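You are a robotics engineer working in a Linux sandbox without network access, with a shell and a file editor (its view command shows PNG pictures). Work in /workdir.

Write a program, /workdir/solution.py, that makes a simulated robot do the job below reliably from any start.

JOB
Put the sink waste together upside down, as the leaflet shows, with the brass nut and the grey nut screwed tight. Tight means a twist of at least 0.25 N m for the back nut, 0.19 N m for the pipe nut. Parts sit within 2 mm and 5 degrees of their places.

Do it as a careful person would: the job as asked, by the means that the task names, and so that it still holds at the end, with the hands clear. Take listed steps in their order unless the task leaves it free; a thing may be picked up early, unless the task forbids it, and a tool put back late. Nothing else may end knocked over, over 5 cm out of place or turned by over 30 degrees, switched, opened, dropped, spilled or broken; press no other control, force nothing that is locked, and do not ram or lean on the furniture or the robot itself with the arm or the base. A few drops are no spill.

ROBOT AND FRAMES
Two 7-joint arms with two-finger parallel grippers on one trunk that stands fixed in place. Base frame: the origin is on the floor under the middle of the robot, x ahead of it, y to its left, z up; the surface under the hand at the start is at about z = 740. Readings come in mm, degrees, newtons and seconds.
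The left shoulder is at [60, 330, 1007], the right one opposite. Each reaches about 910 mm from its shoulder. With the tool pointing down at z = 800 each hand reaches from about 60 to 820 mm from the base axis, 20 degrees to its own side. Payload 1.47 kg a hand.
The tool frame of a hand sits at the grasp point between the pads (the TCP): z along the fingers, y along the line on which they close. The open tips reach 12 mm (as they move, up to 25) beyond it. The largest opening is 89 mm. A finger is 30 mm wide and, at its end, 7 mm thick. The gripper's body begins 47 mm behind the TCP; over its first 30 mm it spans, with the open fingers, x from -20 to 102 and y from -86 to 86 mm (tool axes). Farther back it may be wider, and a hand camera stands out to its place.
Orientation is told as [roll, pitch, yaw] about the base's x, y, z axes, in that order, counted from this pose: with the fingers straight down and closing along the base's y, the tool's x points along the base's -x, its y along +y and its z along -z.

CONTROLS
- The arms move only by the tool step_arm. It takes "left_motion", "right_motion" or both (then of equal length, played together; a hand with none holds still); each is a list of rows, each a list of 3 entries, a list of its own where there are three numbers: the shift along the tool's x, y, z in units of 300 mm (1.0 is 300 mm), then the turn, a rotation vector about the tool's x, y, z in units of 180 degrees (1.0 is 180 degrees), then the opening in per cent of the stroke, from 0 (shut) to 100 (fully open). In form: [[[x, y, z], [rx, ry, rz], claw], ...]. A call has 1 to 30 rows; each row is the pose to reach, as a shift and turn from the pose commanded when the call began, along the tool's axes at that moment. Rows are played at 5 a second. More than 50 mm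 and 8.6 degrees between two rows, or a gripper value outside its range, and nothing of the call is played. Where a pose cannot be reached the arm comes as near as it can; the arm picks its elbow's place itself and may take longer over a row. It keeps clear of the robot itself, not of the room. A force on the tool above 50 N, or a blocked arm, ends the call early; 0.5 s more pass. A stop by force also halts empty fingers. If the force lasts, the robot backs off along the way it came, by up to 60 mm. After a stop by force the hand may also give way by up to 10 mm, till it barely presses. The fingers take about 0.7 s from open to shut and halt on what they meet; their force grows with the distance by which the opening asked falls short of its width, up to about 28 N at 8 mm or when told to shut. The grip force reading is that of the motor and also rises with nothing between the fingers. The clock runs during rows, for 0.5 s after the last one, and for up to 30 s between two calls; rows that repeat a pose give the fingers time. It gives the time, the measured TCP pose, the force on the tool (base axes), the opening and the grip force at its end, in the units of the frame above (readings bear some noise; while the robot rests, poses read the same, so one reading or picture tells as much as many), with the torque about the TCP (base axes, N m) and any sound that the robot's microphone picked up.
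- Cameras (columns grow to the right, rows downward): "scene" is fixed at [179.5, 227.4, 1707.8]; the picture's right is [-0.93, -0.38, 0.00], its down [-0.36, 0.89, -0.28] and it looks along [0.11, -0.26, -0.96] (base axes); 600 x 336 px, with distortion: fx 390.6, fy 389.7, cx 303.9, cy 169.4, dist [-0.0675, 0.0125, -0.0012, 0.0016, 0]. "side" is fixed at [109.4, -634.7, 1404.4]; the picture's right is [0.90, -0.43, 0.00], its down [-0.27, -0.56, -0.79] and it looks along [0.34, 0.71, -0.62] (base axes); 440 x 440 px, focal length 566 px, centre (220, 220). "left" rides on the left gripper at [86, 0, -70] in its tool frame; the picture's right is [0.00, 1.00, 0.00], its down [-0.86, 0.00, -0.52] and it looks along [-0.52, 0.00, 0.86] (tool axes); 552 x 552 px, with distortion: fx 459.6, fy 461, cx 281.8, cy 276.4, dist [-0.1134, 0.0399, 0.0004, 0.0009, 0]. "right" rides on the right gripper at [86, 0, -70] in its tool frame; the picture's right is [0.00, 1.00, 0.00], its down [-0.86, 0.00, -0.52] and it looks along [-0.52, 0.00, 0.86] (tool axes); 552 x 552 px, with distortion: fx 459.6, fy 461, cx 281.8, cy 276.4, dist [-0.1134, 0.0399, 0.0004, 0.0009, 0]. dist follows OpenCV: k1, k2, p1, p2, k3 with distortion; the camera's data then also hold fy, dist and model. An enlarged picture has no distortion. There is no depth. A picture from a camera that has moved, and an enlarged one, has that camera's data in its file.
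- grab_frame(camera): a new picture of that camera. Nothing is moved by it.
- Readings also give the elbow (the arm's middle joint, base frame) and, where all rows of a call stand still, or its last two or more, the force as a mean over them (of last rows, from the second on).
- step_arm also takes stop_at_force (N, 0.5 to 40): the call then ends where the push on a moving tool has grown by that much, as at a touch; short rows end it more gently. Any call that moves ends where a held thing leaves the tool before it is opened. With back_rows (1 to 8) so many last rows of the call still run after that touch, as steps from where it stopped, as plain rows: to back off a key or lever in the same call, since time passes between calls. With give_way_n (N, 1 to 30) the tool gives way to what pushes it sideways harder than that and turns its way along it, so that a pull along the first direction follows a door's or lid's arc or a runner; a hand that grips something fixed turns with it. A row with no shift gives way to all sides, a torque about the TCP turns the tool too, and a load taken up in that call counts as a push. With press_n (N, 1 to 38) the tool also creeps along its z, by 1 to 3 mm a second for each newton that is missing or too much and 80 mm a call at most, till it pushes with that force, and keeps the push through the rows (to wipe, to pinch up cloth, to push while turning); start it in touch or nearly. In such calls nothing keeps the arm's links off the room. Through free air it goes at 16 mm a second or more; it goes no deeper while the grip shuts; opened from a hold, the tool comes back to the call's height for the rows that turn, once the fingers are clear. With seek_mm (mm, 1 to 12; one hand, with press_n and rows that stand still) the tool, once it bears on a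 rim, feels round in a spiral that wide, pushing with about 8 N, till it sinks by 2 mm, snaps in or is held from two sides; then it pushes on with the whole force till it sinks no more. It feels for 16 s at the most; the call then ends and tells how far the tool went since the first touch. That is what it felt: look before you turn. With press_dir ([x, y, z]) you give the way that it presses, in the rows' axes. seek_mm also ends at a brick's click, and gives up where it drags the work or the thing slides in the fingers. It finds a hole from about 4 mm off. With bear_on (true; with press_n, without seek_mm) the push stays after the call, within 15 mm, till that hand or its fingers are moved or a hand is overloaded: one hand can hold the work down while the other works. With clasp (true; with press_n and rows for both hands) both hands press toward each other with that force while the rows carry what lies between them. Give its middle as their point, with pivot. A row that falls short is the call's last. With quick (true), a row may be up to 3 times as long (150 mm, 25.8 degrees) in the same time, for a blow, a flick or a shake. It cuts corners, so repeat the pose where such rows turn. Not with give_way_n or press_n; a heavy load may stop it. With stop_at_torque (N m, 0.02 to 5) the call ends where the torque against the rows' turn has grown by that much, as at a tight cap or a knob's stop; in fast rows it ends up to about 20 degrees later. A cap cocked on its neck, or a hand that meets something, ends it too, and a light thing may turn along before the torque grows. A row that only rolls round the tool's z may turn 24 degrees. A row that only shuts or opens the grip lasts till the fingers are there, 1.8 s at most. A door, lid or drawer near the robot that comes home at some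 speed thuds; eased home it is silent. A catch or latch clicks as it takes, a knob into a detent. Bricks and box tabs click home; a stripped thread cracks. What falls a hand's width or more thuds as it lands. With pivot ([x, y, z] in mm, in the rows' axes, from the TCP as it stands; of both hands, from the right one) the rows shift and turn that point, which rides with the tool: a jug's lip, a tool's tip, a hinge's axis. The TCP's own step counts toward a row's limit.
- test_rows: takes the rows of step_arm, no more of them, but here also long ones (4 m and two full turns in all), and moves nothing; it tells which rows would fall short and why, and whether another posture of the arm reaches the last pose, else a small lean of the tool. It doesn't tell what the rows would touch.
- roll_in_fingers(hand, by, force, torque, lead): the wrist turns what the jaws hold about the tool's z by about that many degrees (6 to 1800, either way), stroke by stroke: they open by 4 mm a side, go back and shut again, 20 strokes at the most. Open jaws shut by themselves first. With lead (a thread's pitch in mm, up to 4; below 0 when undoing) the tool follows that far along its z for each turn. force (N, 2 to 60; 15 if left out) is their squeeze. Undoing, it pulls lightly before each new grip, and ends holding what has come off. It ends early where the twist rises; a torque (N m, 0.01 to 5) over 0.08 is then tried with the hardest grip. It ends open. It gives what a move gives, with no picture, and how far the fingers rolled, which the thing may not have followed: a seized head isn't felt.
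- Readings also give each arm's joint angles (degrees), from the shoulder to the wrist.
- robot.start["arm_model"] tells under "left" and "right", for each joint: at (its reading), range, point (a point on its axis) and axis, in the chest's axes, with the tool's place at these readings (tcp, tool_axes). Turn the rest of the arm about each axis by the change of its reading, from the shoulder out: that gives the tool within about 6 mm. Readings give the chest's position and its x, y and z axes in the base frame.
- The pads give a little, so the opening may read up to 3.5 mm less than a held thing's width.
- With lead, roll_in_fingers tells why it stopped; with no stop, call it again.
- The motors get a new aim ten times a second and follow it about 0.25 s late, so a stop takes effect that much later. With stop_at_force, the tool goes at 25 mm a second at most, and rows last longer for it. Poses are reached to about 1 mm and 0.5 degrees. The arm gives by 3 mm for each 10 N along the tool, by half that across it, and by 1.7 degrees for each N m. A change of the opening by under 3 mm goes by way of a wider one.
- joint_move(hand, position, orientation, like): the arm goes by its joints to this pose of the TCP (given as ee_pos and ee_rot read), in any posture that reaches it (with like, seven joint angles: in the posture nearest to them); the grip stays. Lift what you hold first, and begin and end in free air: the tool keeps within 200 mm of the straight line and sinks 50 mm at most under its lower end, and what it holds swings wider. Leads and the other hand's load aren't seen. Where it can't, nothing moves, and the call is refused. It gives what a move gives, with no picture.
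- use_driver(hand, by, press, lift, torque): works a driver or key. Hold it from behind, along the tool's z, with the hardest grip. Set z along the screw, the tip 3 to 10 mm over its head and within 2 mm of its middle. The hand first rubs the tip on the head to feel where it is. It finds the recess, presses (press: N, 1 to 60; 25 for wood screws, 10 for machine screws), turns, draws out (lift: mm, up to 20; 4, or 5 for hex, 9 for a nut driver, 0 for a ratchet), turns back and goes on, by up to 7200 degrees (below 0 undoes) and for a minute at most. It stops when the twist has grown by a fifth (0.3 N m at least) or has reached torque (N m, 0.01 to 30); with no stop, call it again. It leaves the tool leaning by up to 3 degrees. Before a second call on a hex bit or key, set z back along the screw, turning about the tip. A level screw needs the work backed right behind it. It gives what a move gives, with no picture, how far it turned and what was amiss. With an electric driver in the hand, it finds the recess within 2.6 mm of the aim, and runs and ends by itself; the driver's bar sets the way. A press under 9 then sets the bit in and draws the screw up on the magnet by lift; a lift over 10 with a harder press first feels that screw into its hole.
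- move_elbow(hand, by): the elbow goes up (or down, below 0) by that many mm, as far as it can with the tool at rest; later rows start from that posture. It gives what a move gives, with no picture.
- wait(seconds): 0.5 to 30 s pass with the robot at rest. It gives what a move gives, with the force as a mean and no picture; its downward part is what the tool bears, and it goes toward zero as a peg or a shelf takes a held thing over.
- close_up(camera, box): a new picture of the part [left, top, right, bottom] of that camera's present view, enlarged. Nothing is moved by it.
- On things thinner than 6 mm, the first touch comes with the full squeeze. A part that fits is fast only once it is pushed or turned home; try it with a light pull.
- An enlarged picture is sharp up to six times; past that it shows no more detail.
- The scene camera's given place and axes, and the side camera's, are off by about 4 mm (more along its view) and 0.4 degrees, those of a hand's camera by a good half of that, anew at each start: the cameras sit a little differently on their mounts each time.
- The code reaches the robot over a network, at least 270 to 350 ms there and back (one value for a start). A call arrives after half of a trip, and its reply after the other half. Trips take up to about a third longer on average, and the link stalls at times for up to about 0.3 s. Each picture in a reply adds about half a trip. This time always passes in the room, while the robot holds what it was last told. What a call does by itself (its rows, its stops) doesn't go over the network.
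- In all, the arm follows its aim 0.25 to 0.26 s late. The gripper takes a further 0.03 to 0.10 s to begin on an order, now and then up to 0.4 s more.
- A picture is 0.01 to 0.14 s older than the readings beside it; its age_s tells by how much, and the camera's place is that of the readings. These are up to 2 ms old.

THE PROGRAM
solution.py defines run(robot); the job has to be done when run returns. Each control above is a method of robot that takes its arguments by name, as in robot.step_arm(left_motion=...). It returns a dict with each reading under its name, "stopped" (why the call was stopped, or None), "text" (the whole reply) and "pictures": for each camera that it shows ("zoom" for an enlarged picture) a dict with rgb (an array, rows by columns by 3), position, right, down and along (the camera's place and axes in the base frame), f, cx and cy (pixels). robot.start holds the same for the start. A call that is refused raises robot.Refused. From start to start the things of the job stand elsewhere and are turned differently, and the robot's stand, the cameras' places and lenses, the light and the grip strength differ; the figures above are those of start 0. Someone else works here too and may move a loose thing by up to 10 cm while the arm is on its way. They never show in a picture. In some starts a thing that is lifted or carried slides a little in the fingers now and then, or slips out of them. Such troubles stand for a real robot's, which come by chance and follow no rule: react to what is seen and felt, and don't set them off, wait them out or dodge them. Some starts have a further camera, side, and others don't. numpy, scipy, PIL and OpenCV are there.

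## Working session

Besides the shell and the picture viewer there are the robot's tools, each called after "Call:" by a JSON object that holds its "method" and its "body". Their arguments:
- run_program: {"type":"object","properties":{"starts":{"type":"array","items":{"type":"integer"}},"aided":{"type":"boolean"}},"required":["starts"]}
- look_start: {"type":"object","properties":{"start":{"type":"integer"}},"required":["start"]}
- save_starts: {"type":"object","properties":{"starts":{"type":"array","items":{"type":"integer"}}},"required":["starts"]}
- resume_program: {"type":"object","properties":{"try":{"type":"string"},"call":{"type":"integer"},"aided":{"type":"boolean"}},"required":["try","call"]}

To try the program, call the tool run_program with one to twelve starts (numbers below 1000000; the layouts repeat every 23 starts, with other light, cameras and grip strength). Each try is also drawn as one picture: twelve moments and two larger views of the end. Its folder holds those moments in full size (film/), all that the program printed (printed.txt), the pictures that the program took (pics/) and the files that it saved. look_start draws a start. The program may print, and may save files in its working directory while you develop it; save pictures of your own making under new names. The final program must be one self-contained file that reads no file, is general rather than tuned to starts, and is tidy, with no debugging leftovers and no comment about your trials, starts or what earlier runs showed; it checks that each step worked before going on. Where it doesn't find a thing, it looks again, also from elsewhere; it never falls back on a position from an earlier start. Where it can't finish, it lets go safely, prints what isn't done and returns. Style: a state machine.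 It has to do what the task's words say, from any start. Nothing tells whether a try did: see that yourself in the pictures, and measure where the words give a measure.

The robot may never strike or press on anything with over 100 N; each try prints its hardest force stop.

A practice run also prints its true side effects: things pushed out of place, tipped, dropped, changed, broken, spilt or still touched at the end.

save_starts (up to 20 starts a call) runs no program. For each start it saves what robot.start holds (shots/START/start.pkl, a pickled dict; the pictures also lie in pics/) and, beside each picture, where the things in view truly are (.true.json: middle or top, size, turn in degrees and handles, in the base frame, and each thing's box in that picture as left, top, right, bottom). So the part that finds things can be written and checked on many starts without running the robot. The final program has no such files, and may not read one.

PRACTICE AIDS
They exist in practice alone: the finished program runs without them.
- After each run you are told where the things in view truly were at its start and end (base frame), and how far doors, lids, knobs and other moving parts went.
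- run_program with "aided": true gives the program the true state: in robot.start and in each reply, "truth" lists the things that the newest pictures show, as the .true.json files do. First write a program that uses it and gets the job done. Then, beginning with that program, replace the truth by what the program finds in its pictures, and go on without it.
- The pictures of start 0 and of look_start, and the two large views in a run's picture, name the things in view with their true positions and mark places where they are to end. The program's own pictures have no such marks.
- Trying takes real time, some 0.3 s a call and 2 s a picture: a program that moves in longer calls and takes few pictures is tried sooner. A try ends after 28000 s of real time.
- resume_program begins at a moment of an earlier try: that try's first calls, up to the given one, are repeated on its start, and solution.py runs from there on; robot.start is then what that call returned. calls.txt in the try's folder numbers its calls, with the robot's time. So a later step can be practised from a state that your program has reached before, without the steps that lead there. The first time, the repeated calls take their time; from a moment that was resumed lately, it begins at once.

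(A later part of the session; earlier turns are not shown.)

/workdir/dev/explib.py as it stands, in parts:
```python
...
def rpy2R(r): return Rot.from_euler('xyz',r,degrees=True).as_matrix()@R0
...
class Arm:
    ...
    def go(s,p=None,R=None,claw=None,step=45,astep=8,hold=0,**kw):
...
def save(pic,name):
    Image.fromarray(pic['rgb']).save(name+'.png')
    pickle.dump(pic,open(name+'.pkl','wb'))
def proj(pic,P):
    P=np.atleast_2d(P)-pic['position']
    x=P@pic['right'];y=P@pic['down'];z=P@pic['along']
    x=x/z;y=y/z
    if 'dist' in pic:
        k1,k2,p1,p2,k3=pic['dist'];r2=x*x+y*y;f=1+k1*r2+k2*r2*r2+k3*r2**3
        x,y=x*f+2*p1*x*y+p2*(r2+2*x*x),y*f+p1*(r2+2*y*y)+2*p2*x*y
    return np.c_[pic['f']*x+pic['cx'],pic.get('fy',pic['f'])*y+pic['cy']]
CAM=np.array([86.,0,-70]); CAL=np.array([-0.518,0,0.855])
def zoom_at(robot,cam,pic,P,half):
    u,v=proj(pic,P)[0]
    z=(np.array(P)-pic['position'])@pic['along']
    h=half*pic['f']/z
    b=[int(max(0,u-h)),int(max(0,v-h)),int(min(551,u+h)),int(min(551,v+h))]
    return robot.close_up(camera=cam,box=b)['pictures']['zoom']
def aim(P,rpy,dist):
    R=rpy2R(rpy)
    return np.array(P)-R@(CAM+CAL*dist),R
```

Call:
{"method": "run_program", "body": {"starts": [0], "aided": true}}

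```text
start 0: the program ran to its end; ended at 63 s after 55 calls; force stops 0; side effects: none; picture: runs/005_start0/film.png
truly, at the start (base frame, mm): rubber washer middle [430.0, 175.0, 758.0], turned -90.0 degrees; fibre washer middle [335.0, 175.0, 758.0], turned -90.0 degrees; collar seal middle [236.0, 165.0, 747.0], turned 45.0 degrees; tail pipe middle [373.0, -180.0, 795.0], turned 45.0 degrees; trap nut middle [247.0, -183.0, 750.0], turned -47.0 degrees; cone seal middle [321.0, 93.0, 755.0], turned 125.0 degrees; back nut middle [425.0, 87.0, 755.0], turned -90.0 degrees; pipe nut middle [479.0, -26.0, 761.0], turned 149.0 degrees; teal cloth middle [383.0, 334.0, 758.0]; sink waste middle [380.0, -10.0, 771.0], turned -90.0 degrees; parts board middle [380.0, -10.0, 748.0], turned -90.0 degrees; leaflet middle [667.0, -12.0, 873.0], turned -91.0 degrees; orange towel middle [624.0, 346.0, 760.0]; linen tray middle [480.0, -390.0, 763.0], turned -90.0 degrees
truly, at the end (base frame, mm): rubber washer middle [430.0, 175.0, 758.0], turned -90.0 degrees; fibre washer middle [335.0, 175.0, 758.0], turned -90.0 degrees; collar seal middle [236.0, 165.0, 747.0], turned 45.0 degrees; tail pipe middle [373.0, -180.0, 795.0], turned 45.0 degrees; trap nut middle [247.0, -183.0, 750.0], turned -47.0 degrees; cone seal middle [321.0, 93.0, 755.0], turned 125.0 degrees; back nut middle [425.0, 87.0, 755.0], turned -90.0 degrees; pipe nut middle [479.0, -26.0, 761.0], turned 149.0 degrees; sink waste middle [380.0, -10.0, 771.0], turned -90.0 degrees; teal cloth middle [383.0, 334.0, 758.0]; parts board middle [380.0, -10.0, 748.0], turned -90.0 degrees; orange towel middle [624.0, 346.0, 760.0]
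step_arm {} t 1.9 [400.0, 481.5, 1056.5] [-0.2, -0.1, 0.0] F [0.9, 0.6, -0.5] T [0.0, 0.04, -0.03] gap 88.5 0.0 stopped None []
step_arm {} t 4.0 [415.9, -9.2, 896.2] [0.0, 31.1, 0.1] F [-0.8, -0.5, -0.6] T [0.04, 0.04, -0.01] gap 88.5 0.0 stopped None []
step_arm {} t 7.4 [293.5, -10.3, 906.3] [0.0, -15.3, -0.1] F [0.0, -0.2, 1.1] T [-0.01, 0.01, -0.01] gap 88.5 0.1 stopped None []
step_arm {} t 10.6 [479.5, -26.1, 891.8] [0.0, 15.3, 0.1] F [0.1, 0.5, 0.3] T [0.0, -0.02, 0.01] gap 88.5 0.0 stopped None []
step_arm {} t 13.8 [392.6, -25.9, 894.9] [-0.1, -15.2, 0.0] F [0.2, 0.0, -0.9] T [0.0, -0.04, -0.02] gap 88.5 0.0 stopped None []
step_arm {} t 17.3 [410.1, -179.6, 920.1] [0.2, 31.1, 0.0] F [0.1, -0.4, 0.5] T [0.01, 0.02, -0.03] gap 88.5 0.1 stopped None []
step_arm {} t 20.8 [287.1, -180.6, 928.6] [-0.3, -15.5, 0.1] F [-0.2, 0.6, -0.3] T [0.02, 0.0, 0.01] gap 88.5 0.0 stopped None []
step_arm {} t 24.4 [283.8, -182.6, 876.2] [0.4, 31.1, 0.4] F [-0.1, 0.4, 0.1] T [-0.01, -0.01, 0.01] gap 88.5 0.1 stopped None []
step_arm {} t 27.5 [197.9, -183.2, 901.4] [-0.1, 0.1, 0.0] F [-0.1, 0.5, -0.2] T [0.01, 0.0, 0.0] gap 88.5 0.0 stopped None []
step_arm {} t 31.1 [359.1, 92.6, 879.7] [-0.4, 31.3, -0.4] F [0.5, -0.8, 0.3] T [0.0, -0.04, 0.02] gap 88.5 0.0 stopped None []
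step_arm {} t 34.6 [234.5, 93.2, 890.1] [0.3, -15.1, 0.0] F [0.5, -0.2, 0.4] T [0.0, -0.01, -0.04] gap 88.5 0.0 stopped None []
step_arm {} t 37.7 [424.2, 88.5, 885.6] [0.2, 15.3, 0.5] F [-0.6, 1.1, -0.2] T [-0.04, -0.07, 0.0] gap 88.5 0.1 stopped None []
step_arm {} t 40.9 [339.7, 85.6, 889.2] [-0.1, -15.4, -0.6] F [0.2, 0.9, -0.6] T [-0.01, 0.01, 0.0] gap 88.5 0.1 stopped None []
step_arm {} t 44.0 [430.7, 175.5, 888.0] [-0.3, 15.2, 0.3] F [-0.1, -1.0, -0.6] T [0.02, 0.01, -0.03] gap 88.5 0.0 stopped None []
step_arm {} t 47.7 [345.0, 175.0, 893.1] [0.4, -15.0, -0.2] F [-0.7, 0.1, -0.3] T [-0.02, -0.01, 0.0] gap 88.5 0.2 stopped None []
step_arm {} t 51.9 [370.9, 175.8, 884.0] [-0.3, 30.8, -0.1] F [0.2, -0.3, 0.3] T [0.05, 0.01, -0.02] gap 88.5 0.0 stopped None []
step_arm {} t 55.4 [247.4, 174.6, 893.7] [0.2, -14.8, -0.3] F [-0.3, 0.1, 0.0] T [-0.01, -0.02, -0.01] gap 88.5 0.1 stopped None []
step_arm {} t 59.1 [273.2, 165.7, 872.4] [0.0, 31.2, 0.1] F [0.2, 0.8, -0.2] T [0.0, 0.05, -0.01] gap 88.5 0.1 stopped None []
step_arm {} t 62.2 [187.4, 165.7, 899.0] [0.0, -0.3, -0.1] F [-0.3, -0.6, 0.4] T [-0.03, -0.04, 0.0] gap 88.5 0.0 stopped None []
```

```bash
cd /workdir; cat > dev/grid.py <<'E'
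import sys
from PIL import Image, ImageDraw
# usage: grid.py out cols size rot files...
out=sys.argv[1];cols=int(sys.argv[2]);S=int(sys.argv[3]);rot=int(sys.argv[4]);fs=sys.argv[5:]
rows=(len(fs)+cols-1)//cols
ims=[Image.open(f).convert('RGB') for f in fs]
H=max(int(S*i.size[1]/i.size[0]) for i in ims); H=min(H,S)
M=Image.new('RGB',(S*cols,H*rows))
for k,(f,im) in enumerate(zip(fs,ims)):
    im=im.rotate(rot); s=min(S/im.size[0],H/im.size[1]); im=im.resize((int(im.size[0]*s),int(im.size[1]*s)),Image.LANCZOS)
    ImageDraw.Draw(im).text((3,3),'/'.join(f.split('/')[-2:])[-44:],fill=(255,255,0))
    M.paste(im,(k%cols*S,k//cols*H))
M.save(out)
E
d=runs/005_start0; python3 dev/grid.py view/m.png 4 500 180 $d/{sink_waste,pipe_nut,tail_pipe,trap_nut}{0,1}.png;  python3 dev/grid.py view/m2.png 4 450 180 $d/{cone_seal,back_nut,rubber_washer,fibre_washer,collar_seal}{0,1}.png
```

```text
(no output)
```

View /workdir/view/m.png

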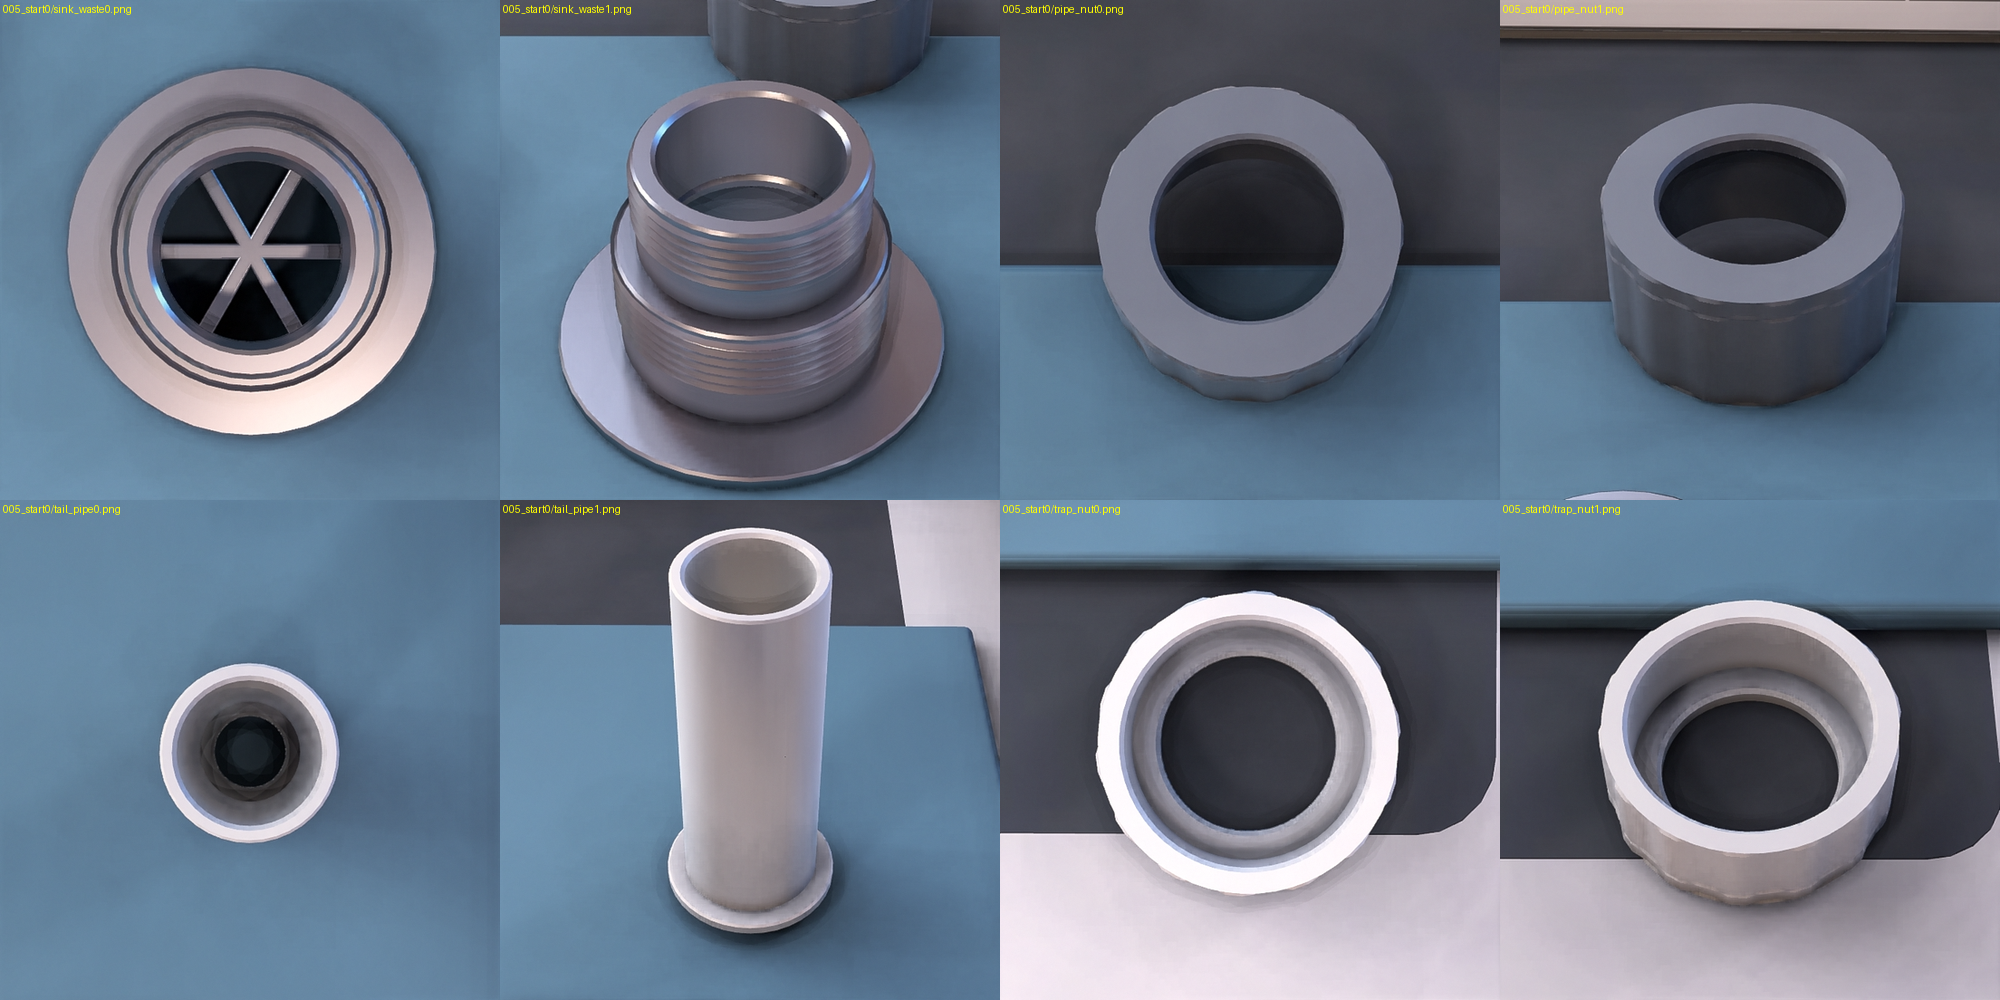

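View /workdir/view/m2.png

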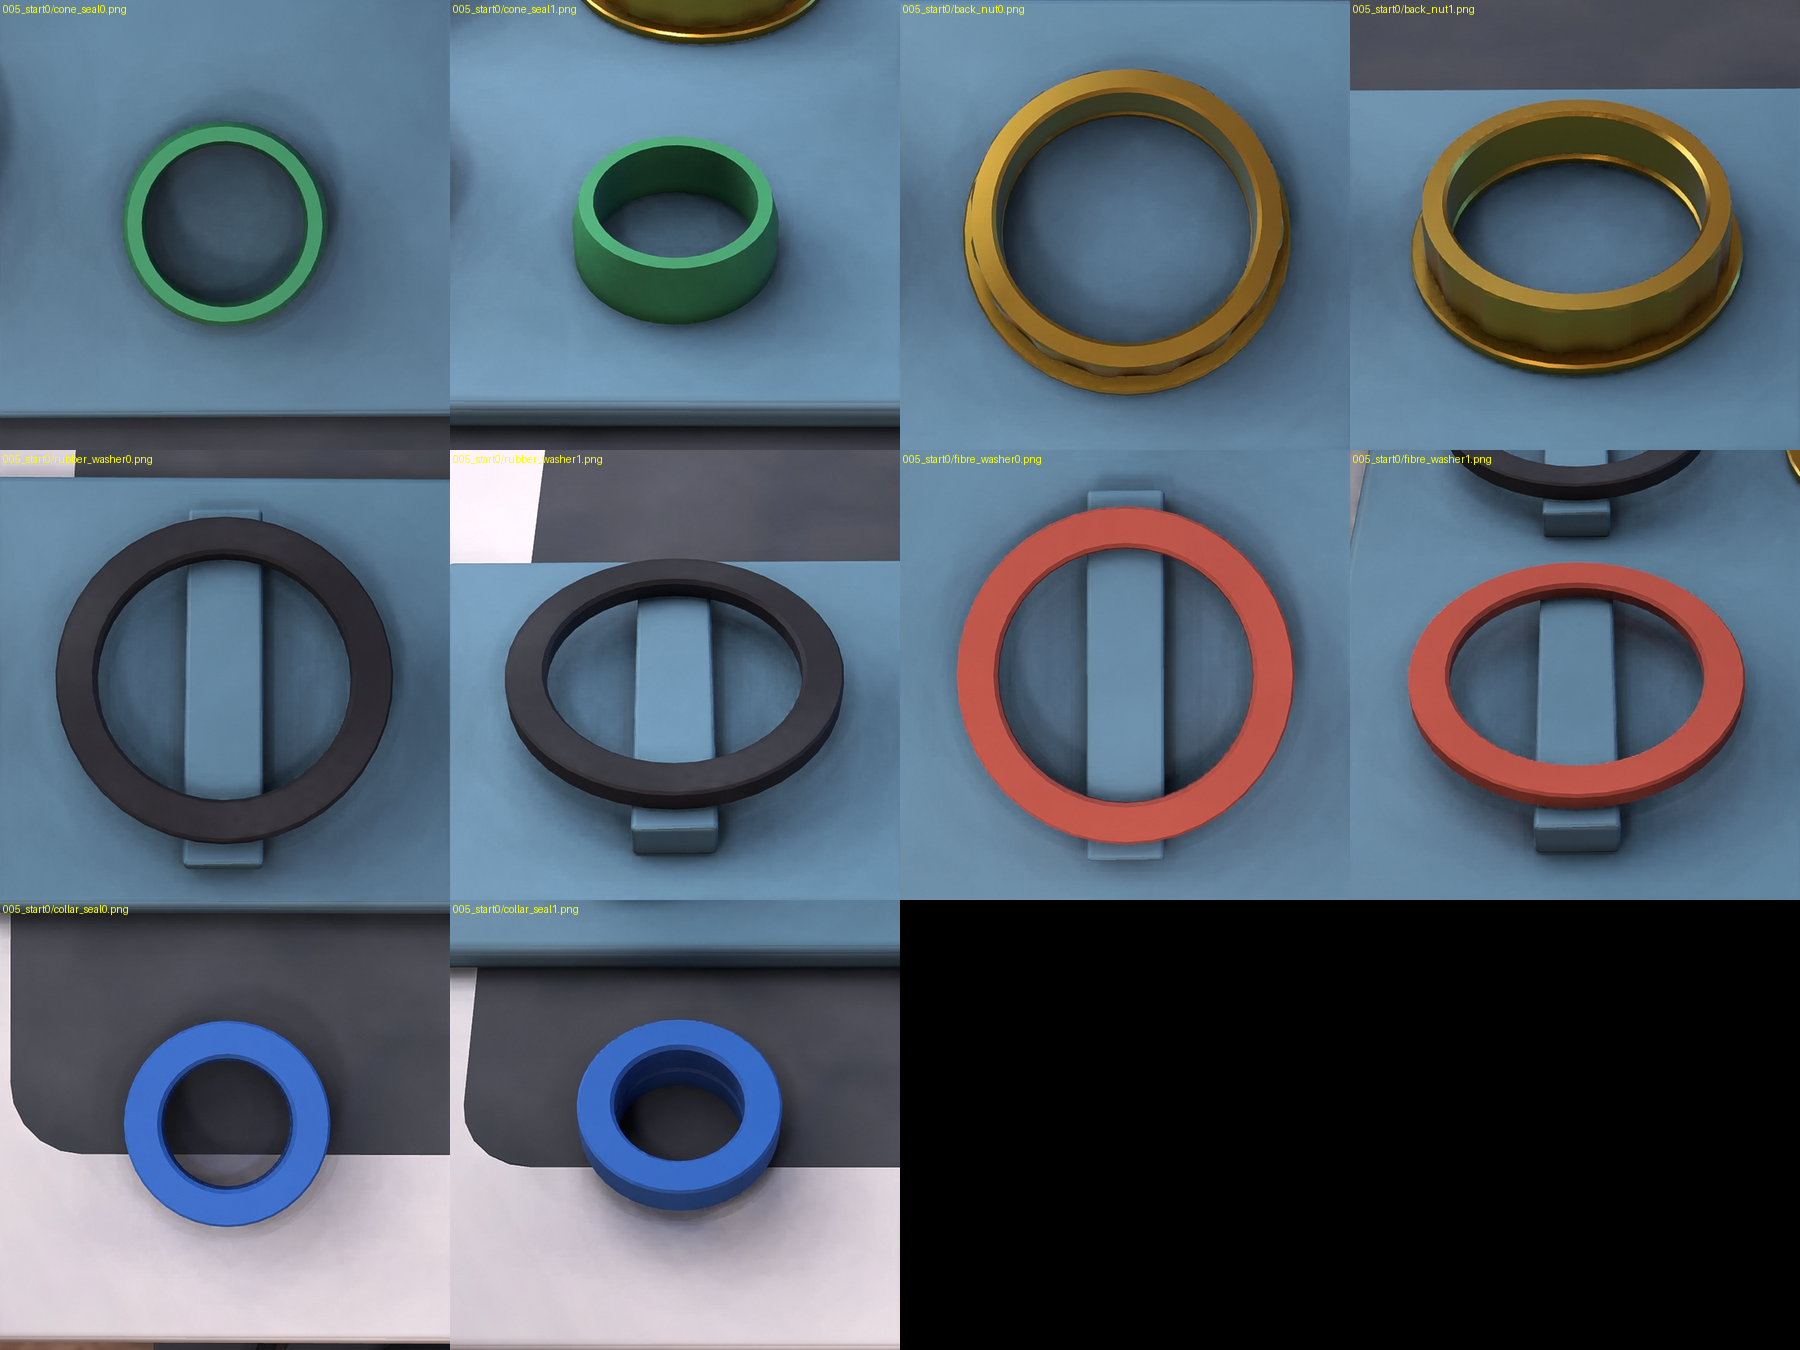

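```bash
cd /workdir; cat > dev/prof.py <<'E'
import sys; sys.path.insert(0,'dev')
from explib import *
from scipy.optimize import minimize
from scipy.ndimage import map_coordinates, gaussian_filter
import matplotlib; matplotlib.use('Agg'); import matplotlib.pyplot as plt
d='runs/005_start0/'
P={'sink_waste':(380,-10,794),'pipe_nut':(479,-26,774),'tail_pipe':(373,-180,843),'trap_nut':(247,-183,760),'cone_seal':(321,93,762),'back_nut':(425,87,763),'rubber_washer':(430,175,761),'fibre_washer':(335,175,760),'collar_seal':(236,165,755)}
fig,ax=plt.subplots(9,1,figsize=(16,20))
for a,(n,c) in zip(ax,P.items()):
    pic=pickle.load(open(d+n+'0.pkl','rb')); im=pic['rgb'].astype(float).mean(2) if 'washer' not in n and 'seal' not in n else pic['rgb'][...,{'c':1,'r':2,'f':0}[n[0]] if n!='collar_seal' else 2].astype(float)
    r=np.arange(8,40,0.1); th=np.linspace(0,2*np.pi,90,endpoint=False)
    def pol(c):
        X=np.stack([c[0]+r[:,None]*np.cos(th),c[1]+r[:,None]*np.sin(th),0*r[:,None]*th+c[2]],-1).reshape(-1,3)
        uv=proj(pic,X); return map_coordinates(im,[uv[:,1],uv[:,0]],order=1).reshape(len(r),-1)
    best=max(((np.sum(np.diff(pol((c[0]+i,c[1]+j,c[2])).mean(1))**2),i,j) for i in np.arange(-3,3.1,.5) for j in np.arange(-3,3.1,.5)))
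    o=minimize(lambda x:-np.sum(np.diff(pol((c[0]+x[0],c[1]+x[1],c[2])).mean(1))**2),best[1:],method='Nelder-Mead',options={'initial_simplex':np.array(best[1:])+[[0,0],[.3,0],[0,.3]]})
    p=pol((c[0]+o.x[0],c[1]+o.x[1],c[2])).mean(1)
    g=np.abs(np.diff(p)); pk=[(round(2*(r[i]+.05),1),int(np.diff(p)[i]*10)) for i in range(1,len(g)-1) if g[i]>g[i-1] and g[i]>=g[i+1] and g[i]>2]
    print(n,o.x.round(2),[(float(a),b) for a,b in pk])
    a.plot(2*r,p);a.set_title(n);a.set_xticks(range(16,80,2));a.grid()
plt.tight_layout();plt.savefig('view/m.png',dpi=80)
E
python3 dev/prof.py
cat > dev/e1.py <<'E'
def run(robot):
    w={'r':robot.start}
    T={t['name']:np.array(t['centre']) for t in robot.start['truth']}
    print(robot.start['truth'])
    Rr=Arm(robot,'right',w);L=Arm(robot,'left',w)
    r=L.go([400,480,1056])
    for n in ['tail pipe','collar seal','pipe nut']:
        for k,(rpy,d) in enumerate([([0,15,0],260),([0,-15,0],260),([0,-10,80],260),([0,-10,-80],260)]):
            if k==1 and T[n][0]<300: rpy=[0,0,0]
            p,R=aim(T[n],rpy,d)
            Rr.go(p,R)
            pic=robot.grab_frame(camera='right')['pictures']['right']
            save(zoom_at(robot,'right',pic,T[n],58 if n=='tail pipe' else 45),n.replace(' ','_')+str(k))
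E
cat dev/explib.py dev/e1.py > solution.py
```

```text
Traceback (most recent call last):
  File "/workdir/dev/prof.py", line 5, in <module>
    import matplotlib; matplotlib.use('Agg'); import matplotlib.pyplot as plt
    ^^^^^^^^^^^^^^^^^
ModuleNotFoundError: No module named 'matplotlib'
```

Call:
{"method": "run_program", "body": {"starts": [2], "aided": true}}

```text
start 2: the program ran to its end; ended at 59 s after 37 calls; force stops 0; side effects: none; picture: runs/006_start2/film.png
truly, at the start (base frame, mm): rubber washer middle [430.0, 175.0, 758.0], turned -90.0 degrees; fibre washer middle [335.0, 175.0, 758.0], turned -90.0 degrees; collar seal middle [271.0, -95.0, 752.0], turned -78.0 degrees; tail pipe middle [529.0, -9.0, 758.0], turned -109.0 degrees; trap nut middle [359.0, -148.0, 758.0], turned 119.0 degrees; cone seal middle [238.0, -210.0, 747.0], turned -89.0 degrees; back nut middle [425.0, 87.0, 755.0], turned -90.0 degrees; pipe nut middle [273.0, 31.0, 759.0], turned 21.0 degrees; teal cloth middle [383.0, 334.0, 758.0]; sink waste middle [380.0, -10.0, 771.0], turned -90.0 degrees; parts board middle [380.0, -10.0, 748.0], turned -90.0 degrees; leaflet middle [680.0, -9.0, 873.0], turned -80.0 degrees; orange towel middle [624.0, 346.0, 760.0]; linen tray middle [480.0, -390.0, 763.0], turned -90.0 degrees
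truly, at the end (base frame, mm): rubber washer middle [430.0, 175.0, 758.0], turned -90.0 degrees; fibre washer middle [335.0, 175.0, 758.0], turned -90.0 degrees; collar seal middle [271.0, -95.0, 752.0], turned -78.0 degrees; tail pipe middle [529.0, -9.0, 758.0], turned -109.0 degrees; trap nut middle [359.0, -148.0, 758.0], turned 119.0 degrees; cone seal middle [238.0, -210.0, 747.0], turned -89.0 degrees; back nut middle [425.0, 87.0, 755.0], turned -90.0 degrees; pipe nut middle [273.0, 31.0, 759.0], turned 21.0 degrees; sink waste middle [380.0, -10.0, 771.0], turned -90.0 degrees; parts board middle [380.0, -10.0, 748.0], turned -90.0 degrees; teal cloth middle [383.0, 334.0, 758.0]; orange towel middle [624.0, 346.0, 760.0]; leaflet middle [680.0, -9.0, 873.0], turned -80.0 degrees
41.0], [457.0, 409.0, 741.0], [297.0, 427.0, 770.0]], 'top_z': 800.0}, {'name': 'sink waste', 'centre': [380.0, -10.0, 771.0], 'size': [74.0, 74.0, 46.0], 'yaw': -90.0, 'tilt': 0, 'foot_top_z': [748.0, 794.0]}, {'name': 'parts board', 'centre': [380.0, -10.0, 748.0], 'size': [480.0, 200.0, 16.0], 'yaw': -90.0, 'tilt': 0, 'foot_top_z': [740.0, 756.0]}, {'name': 'leaflet', 'centre': [680.0, -9.0, 873.0], 'size': [420.0, 193.0, 265.0], 'yaw': -80.0, 'tilt': 0, 'foot_top_z': [740.0, 1005.0]}, {'name': 'orange towel', 'centre': [624.0, 346.0, 760.0], 'corners': [[518.0, 377.0, 747.0], [645.0, 221.0, 744.0], [759.0, 336.0, 755.0], [640.0, 427.0, 760.0]], 'top_z': 798.0}, {'name': 'linen tray', 'centre': [480.0, -390.0, 763.0], 'size': [216.0, 496.0, 46.0], 'yaw': -90.0, 'tilt': 0, 'foot_top_z': [740.0, 786.0]}]
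step_arm {} t 3.1 [398.4, 479.3, 1056.1] [0.0, 0.0, 0.0] F [0.1, 0.6, 0.4] T [0.03, 0.02, 0.02] gap 89.0 0.0 stopped None []
step_arm {} t 5.8 [519.1, -8.0, 919.7] [-0.1, 14.8, 0.1] F [0.0, 0.1, 0.3] T [-0.03, 0.03, -0.03] gap 88.6 0.1 stopped None []
step_arm {} t 9.6 [445.1, -9.6, 892.4] [0.2, -14.7, -0.2] F [-0.9, -0.1, 0.5] T [-0.02, 0.01, -0.01] gap 88.6 0.1 stopped None []
step_arm {} t 16.1 [507.3, -74.0, 897.9] [-0.3, -10.5, 70.8] F [0.4, -0.1, -0.8] T [-0.04, -0.01, -0.02] gap 88.6 0.0 stopped None []
step_arm {} t 22.1 [517.3, 63.9, 898.9] [-0.2, -10.1, -80.1] F [0.5, 0.1, -0.1] T [-0.01, 0.01, 0.01] gap 88.6 0.0 stopped None []
step_arm {} t 26.6 [262.4, -95.9, 910.3] [0.2, 14.3, 0.4] F [-0.4, 0.2, 0.6] T [0.01, 0.0, 0.0] gap 88.6 0.1 stopped None []
step_arm {} t 29.2 [222.8, -95.9, 904.1] [-0.1, 0.4, -0.2] F [-0.3, 0.2, -0.2] T [0.01, -0.06, -0.06] gap 88.6 0.1 stopped None []
step_arm {} t 33.6 [257.3, -166.4, 894.2] [0.3, -10.1, 79.9] F [0.1, 0.0, -0.1] T [0.01, -0.01, -0.01] gap 88.6 0.1 stopped None []
step_arm {} t 39.9 [258.2, -22.9, 892.9] [0.1, -10.3, -80.1] F [0.0, 0.8, 0.4] T [0.0, 0.01, 0.03] gap 88.6 0.0 stopped None []
step_arm {} t 44.4 [265.5, 31.8, 918.3] [0.3, 15.0, 0.5] F [1.3, -0.5, 0.5] T [0.01, 0.03, -0.02] gap 88.6 0.0 stopped None []
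step_arm {} t 47.0 [224.5, 29.9, 909.9] [-0.2, -0.2, -0.5] F [0.5, -0.5, -0.5] T [0.01, 0.02, -0.01] gap 88.6 0.0 stopped None []
step_arm {} t 51.4 [259.2, -40.8, 902.9] [0.4, -10.1, 80.3] F [-0.1, 0.1, 0.5] T [0.03, -0.01, -0.02] gap 88.6 0.0 stopped None []
step_arm {} t 57.9 [263.0, 104.4, 899.1] [0.0, -10.3, -80.3] F [0.5, -0.4, -0.1] T [0.01, 0.01, -0.02] gap 88.6 0.1 stopped None []
```

```bash
cd /workdir; sed -i '/matplotlib/d; /plt\./d; /a.plot/d' dev/prof.py; sed -i 's/for a,(n,c) in zip(ax,P.items())/for (n,c) in P.items()/' dev/prof.py; python3 dev/prof.py; d=runs/006_start2; python3 dev/grid.py view/m.png 4 480 180 $d/{tail_pipe,collar_seal,pipe_nut}{0,1,2,3}.png; pip list 2>/dev/null
```

```text
sink_waste [-0.51 -0.53] [(29.5, 136), (30.1, 41), (32.5, 256), (34.3, 278), (34.9, -20), (39.7, 25), (40.3, -310), (41.3, -83), (42.1, 254), (44.1, -322), (44.9, -91), (46.1, 450), (46.7, -29), (60.1, -336)]
pipe_nut [-0.43 -0.36] [(32.7, 240), (34.3, 55), (34.7, 48), (52.1, -73), (52.5, -78), (52.9, -61)]
tail_pipe [-0.68 -0.39] [(17.3, 32), (17.9, 44), (22.9, 22), (25.7, 288), (27.3, 188), (30.7, -120), (31.7, -442), (32.3, 26)]
trap_nut [ 0.1  -0.32] [(30.5, 389), (32.1, 36), (34.7, -25), (36.7, -20), (37.5, -21), (40.5, 98), (43.1, 265), (44.9, 177), (52.3, -464), (53.1, -183)]
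cone_seal [-0.31 -0.57] [(31.5, 22), (32.5, 401), (38.1, -254)]
back_nut [-0.44 -0.31] [(50.7, 58), (52.7, 133), (60.5, -121), (61.1, 25)]
rubber_washer [-0.71 -0.44] [(48.5, -32), (49.3, -22), (51.1, -40), (52.9, 31), (66.1, -30), (67.3, 184), (68.1, 35)]
fibre_washer [-0.36 -0.69] [(50.9, 273), (52.7, 133), (66.5, -146), (67.3, -186)]
collar_seal [-0.1  -0.88] [(23.7, 33), (24.7, 84), (25.7, 273), (27.3, 141), (39.3, -130), (40.3, -186)]
```

View /workdir/view/m.png

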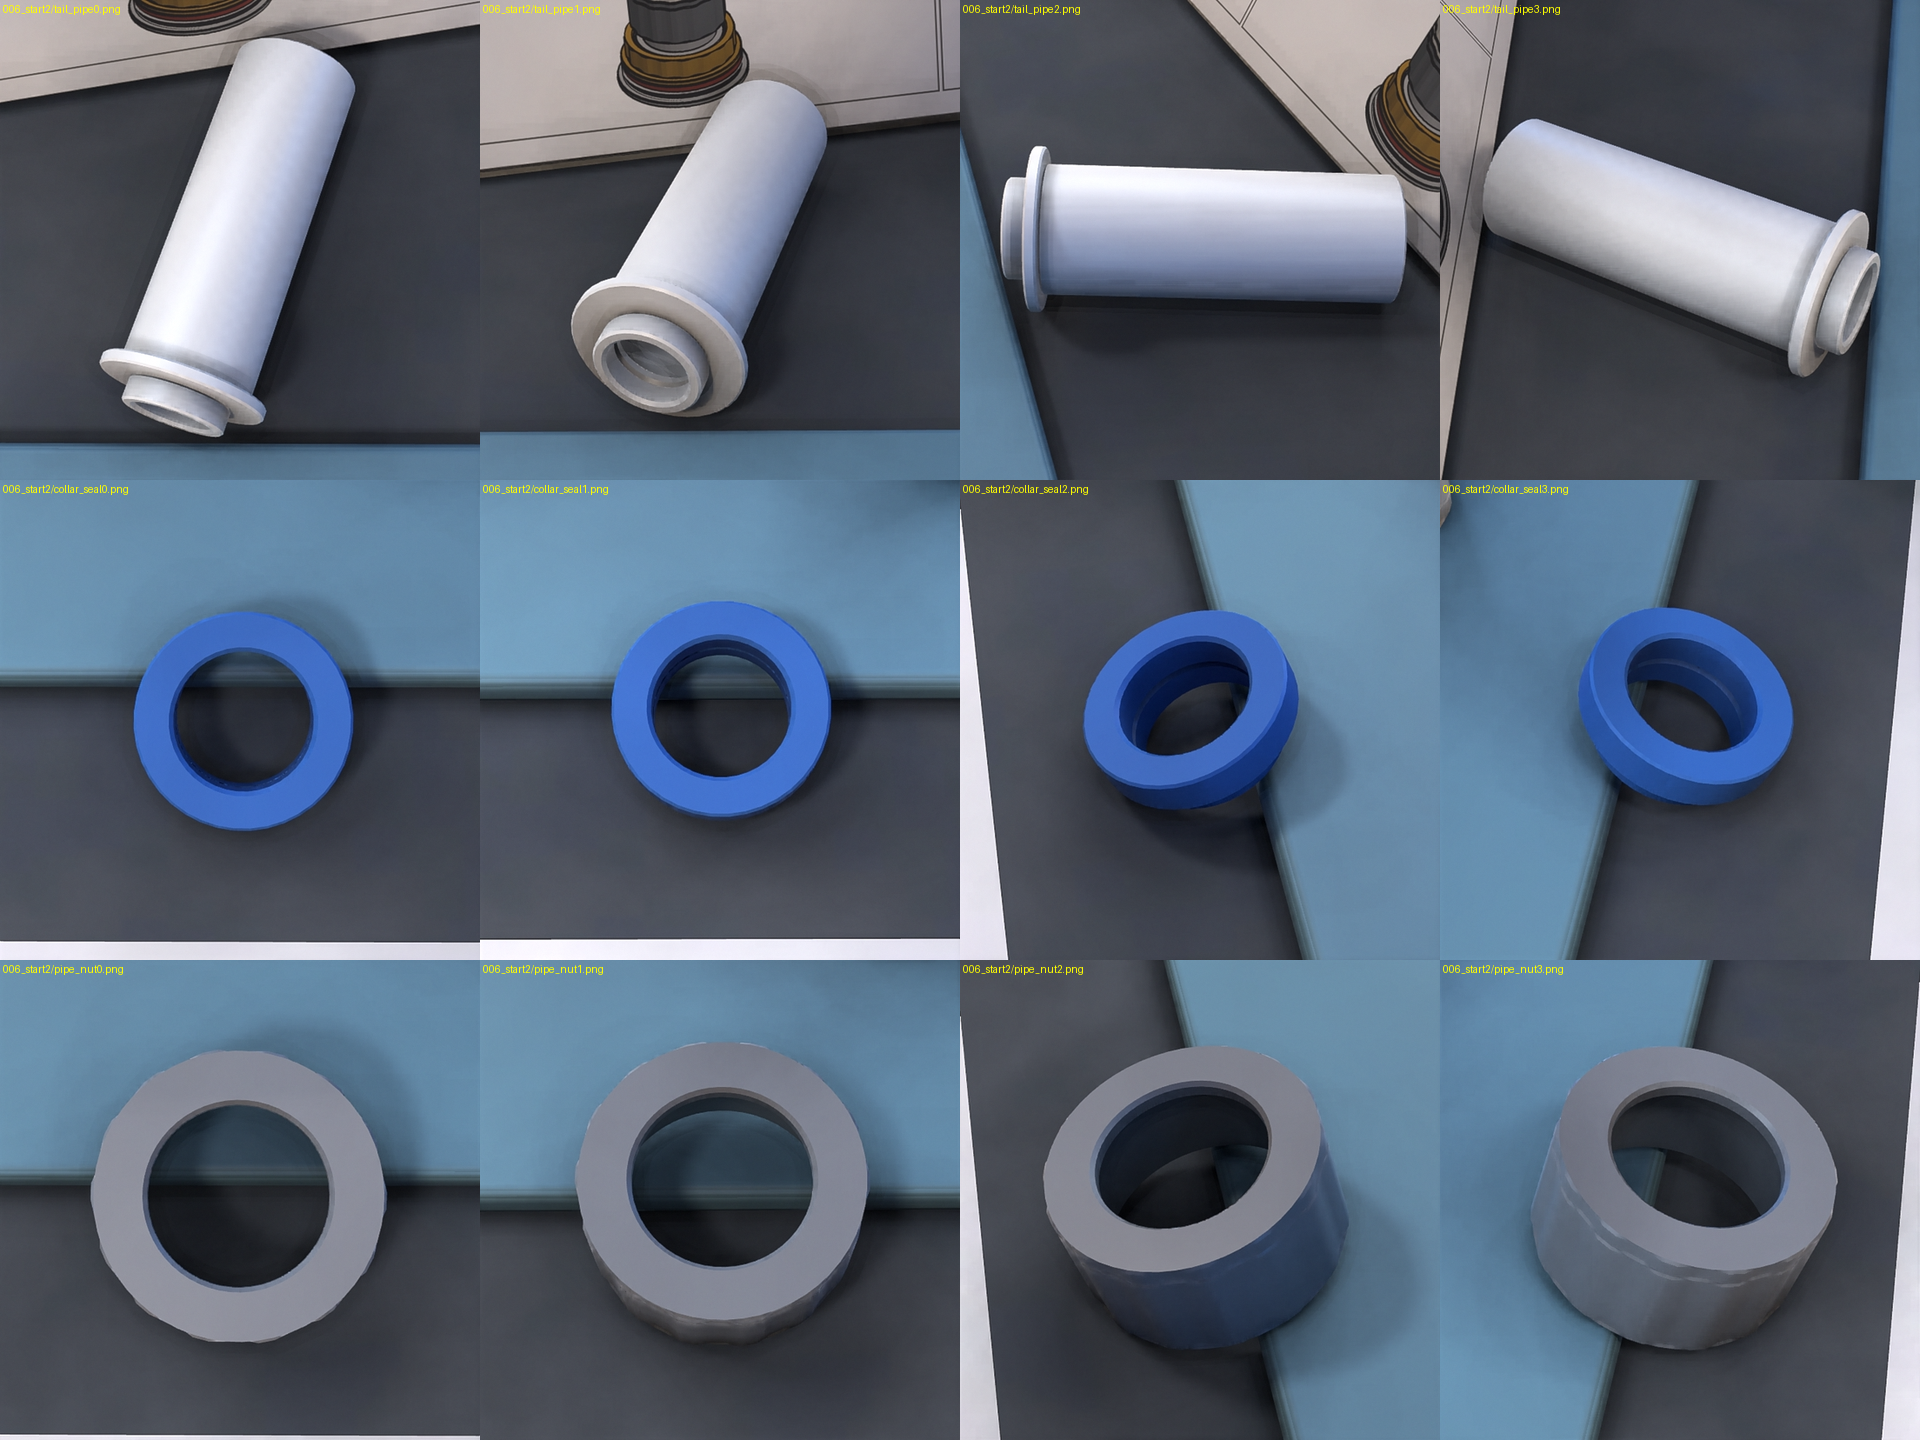

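```bash
cd /workdir; cat > dev/e1.py <<'E'
def run(robot):
    w={'r':robot.start}
    Rr=Arm(robot,'right',w);L=Arm(robot,'left',w)
    import json
    log={}
    def shot(n):
        pic=robot.grab_frame(camera='left')['pictures']['left']
        pic['tp']=Rr.p;pic['tR']=Rr.R;pic['gap']=w['r']['right_finger_gap']
        save(pic,n)
    Rr.go([380,-130,1000],rpy2R([0,0,0]))
    # left camera looks along -y, level
    R=Rot.from_euler('z',-90,degrees=True).as_matrix()@rpy2R([0,-58.8,0])
    p=np.array([360,-130,1070])-R@(CAM+CAL*380)
    L.go(p,R,claw=100)
    shot('side_open')
    Rr.go([380,-130,1000],rpy2R([0,0,90]))
    shot('front_100')
    for c in (77,60,36,0):
        Rr.go(claw=c,hold=3); shot(f'front_{c}')
        save(robot.grab_frame(camera='right')['pictures']['right'],f'own_{c}')
    Rr.go(claw=100,hold=3)
    save(robot.grab_frame(camera='right')['pictures']['right'],f'own_100')
    Rr.go([380,-130,1000],rpy2R([0,0,0]))
    Rr.go([380,-130,1000],rpy2R([0,0,-90]))
    shot('back_100')
    print(w['r']['text'])
E
cat dev/explib.py dev/e1.py > solution.py
```

```text
(no output)
```

Call:
{"method": "run_program", "body": {"starts": [0], "aided": true}}

```text
start 0: the program ran to its end; ended at 33 s after 22 calls; force stops 0; side effects: none; picture: runs/007_start0/film.png
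truly, at the start (base frame, mm): rubber washer middle [430.0, 175.0, 758.0], turned -90.0 degrees; fibre washer middle [335.0, 175.0, 758.0], turned -90.0 degrees; collar seal middle [236.0, 165.0, 747.0], turned 45.0 degrees; tail pipe middle [373.0, -180.0, 795.0], turned 45.0 degrees; trap nut middle [247.0, -183.0, 750.0], turned -47.0 degrees; cone seal middle [321.0, 93.0, 755.0], turned 125.0 degrees; back nut middle [425.0, 87.0, 755.0], turned -90.0 degrees; pipe nut middle [479.0, -26.0, 761.0], turned 149.0 degrees; teal cloth middle [383.0, 334.0, 758.0]; sink waste middle [380.0, -10.0, 771.0], turned -90.0 degrees; parts board middle [380.0, -10.0, 748.0], turned -90.0 degrees; leaflet middle [667.0, -12.0, 873.0], turned -91.0 degrees; orange towel middle [624.0, 346.0, 760.0]; linen tray middle [480.0, -390.0, 763.0], turned -90.0 degrees
truly, at the end (base frame, mm): rubber washer middle [430.0, 175.0, 758.0], turned -90.0 degrees; fibre washer middle [335.0, 175.0, 758.0], turned -90.0 degrees; collar seal middle [236.0, 165.0, 747.0], turned 45.0 degrees; tail pipe middle [373.0, -180.0, 795.0], turned 45.0 degrees; trap nut middle [247.0, -183.0, 750.0], turned -47.0 degrees; cone seal middle [321.0, 93.0, 755.0], turned 125.0 degrees; back nut middle [425.0, 87.0, 755.0], turned -90.0 degrees; pipe nut middle [479.0, -26.0, 761.0], turned 149.0 degrees; sink waste middle [380.0, -10.0, 771.0], turned -90.0 degrees; parts board middle [380.0, -10.0, 748.0], turned -90.0 degrees; leaflet middle [667.0, -12.0, 873.0], turned -91.0 degrees; linen tray middle [480.0, -390.0, 763.0], turned -90.0 degrees; teal cloth middle [383.0, 334.0, 758.0]
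step_arm {} t 1.2 [379.5, -130.1, 999.9] [0.0, 0.1, 0.0] F [0.8, -0.9, 0.0] T [0.02, 0.01, 0.03] gap 88.5 0.0 stopped None []
step_arm {} t 4.4 [365.6, 156.9, 1100.0] [-10.0, -50.3, -69.0] F [0.5, 0.1, -0.4] T [0.02, 0.05, 0.02] gap 88.5 0.0 stopped None []
step_arm {} t 8.4 [380.0, -128.5, 999.1] [0.2, -0.1, 90.1] F [0.0, 0.8, 1.2] T [-0.04, 0.01, 0.0] gap 88.5 0.0 stopped None []
step_arm {} t 11.0 [380.4, -130.0, 1000.2] [0.0, 0.2, 89.9] F [0.1, 0.1, 0.3] T [0.01, 0.0, 0.0] gap 68.8 0.0 stopped None []
step_arm {} t 14.3 [380.5, -130.0, 1000.2] [0.0, 0.2, 89.9] F [0.0, -1.0, 0.1] T [-0.02, 0.01, -0.03] gap 52.7 0.0 stopped None []
step_arm {} t 17.7 [380.4, -130.0, 1000.2] [0.0, 0.2, 89.9] F [0.2, 0.2, 0.2] T [0.0, 0.0, -0.02] gap 32.2 0.0 stopped None []
step_arm {} t 21.5 [380.4, -130.0, 1000.2] [0.0, 0.2, 89.9] F [-1.0, -0.5, -0.3] T [0.0, 0.01, 0.0] gap 0.0 23.0 stopped None []
step_arm {} t 25.3 [380.4, -130.0, 1000.2] [0.0, 0.2, 89.9] F [0.0, 0.2, 0.4] T [-0.02, -0.02, -0.01] gap 88.9 0.1 stopped None []
step_arm {} t 29.4 [379.6, -129.8, 999.5] [0.0, 0.0, 0.2] F [0.3, 0.2, -0.2] T [0.0, 0.0, 0.02] gap 88.9 0.0 stopped None []
step_arm {} t 32.6 [380.8, -130.1, 1000.1] [0.1, 0.2, -90.2] F [0.9, 0.2, -0.3] T [-0.03, -0.03, 0.0] gap 88.9 0.0 stopped None []
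t: 32.6
left_ee_pos: [365.9, 157.0, 1100.2]
left_ee_rot: [-10.0, -50.2, -68.8]
left_contact_force: [0.1, 0.1, 0.3]
left_wrist_torque: [-0.01, 0.04, 0.0]
left_finger_gap: 88.5
left_grasp_force: 0.0
left_joint angles: [115.3, -115.7, -41.1, 141.7, -61.8, 88.7, -175.2]
left_elbow: [213.5, 570.5, 912.9]
right_ee_pos: [380.8, -130.1, 1000.1]
right_ee_rot: [0.1, 0.2, -90.2]
right_contact_force: [0.9, 0.2, -0.3]
right_wrist_torque: [-0.03, -0.03, 0.0]
right_finger_gap: 88.9
right_grasp_force: 0.0
right_joint angles: [130.5, -76.0, -57.0, 124.5, -58.6, 107.2, -5.8]
right_elbow: [273.1, -513.4, 1107.4]
right joints allow a turn about the tool's z of: [220.0, -180.0]
chest position: [0.0, -0.0, 1007.0]
chest axes: [[1.0, 0.0, 0.0], [0.0, 1.0, 0.0], [0.0, 0.0, 1.0]]
```

```bash
cd /workdir; d=runs/007_start0; python3 dev/grid.py view/m.png 4 500 0 $d/{side_open,front_100,front_77,front_60,front_36,front_0,back_100,own_100,own_77,own_60,own_36,own_0}.png
```

```text
(no output)
```

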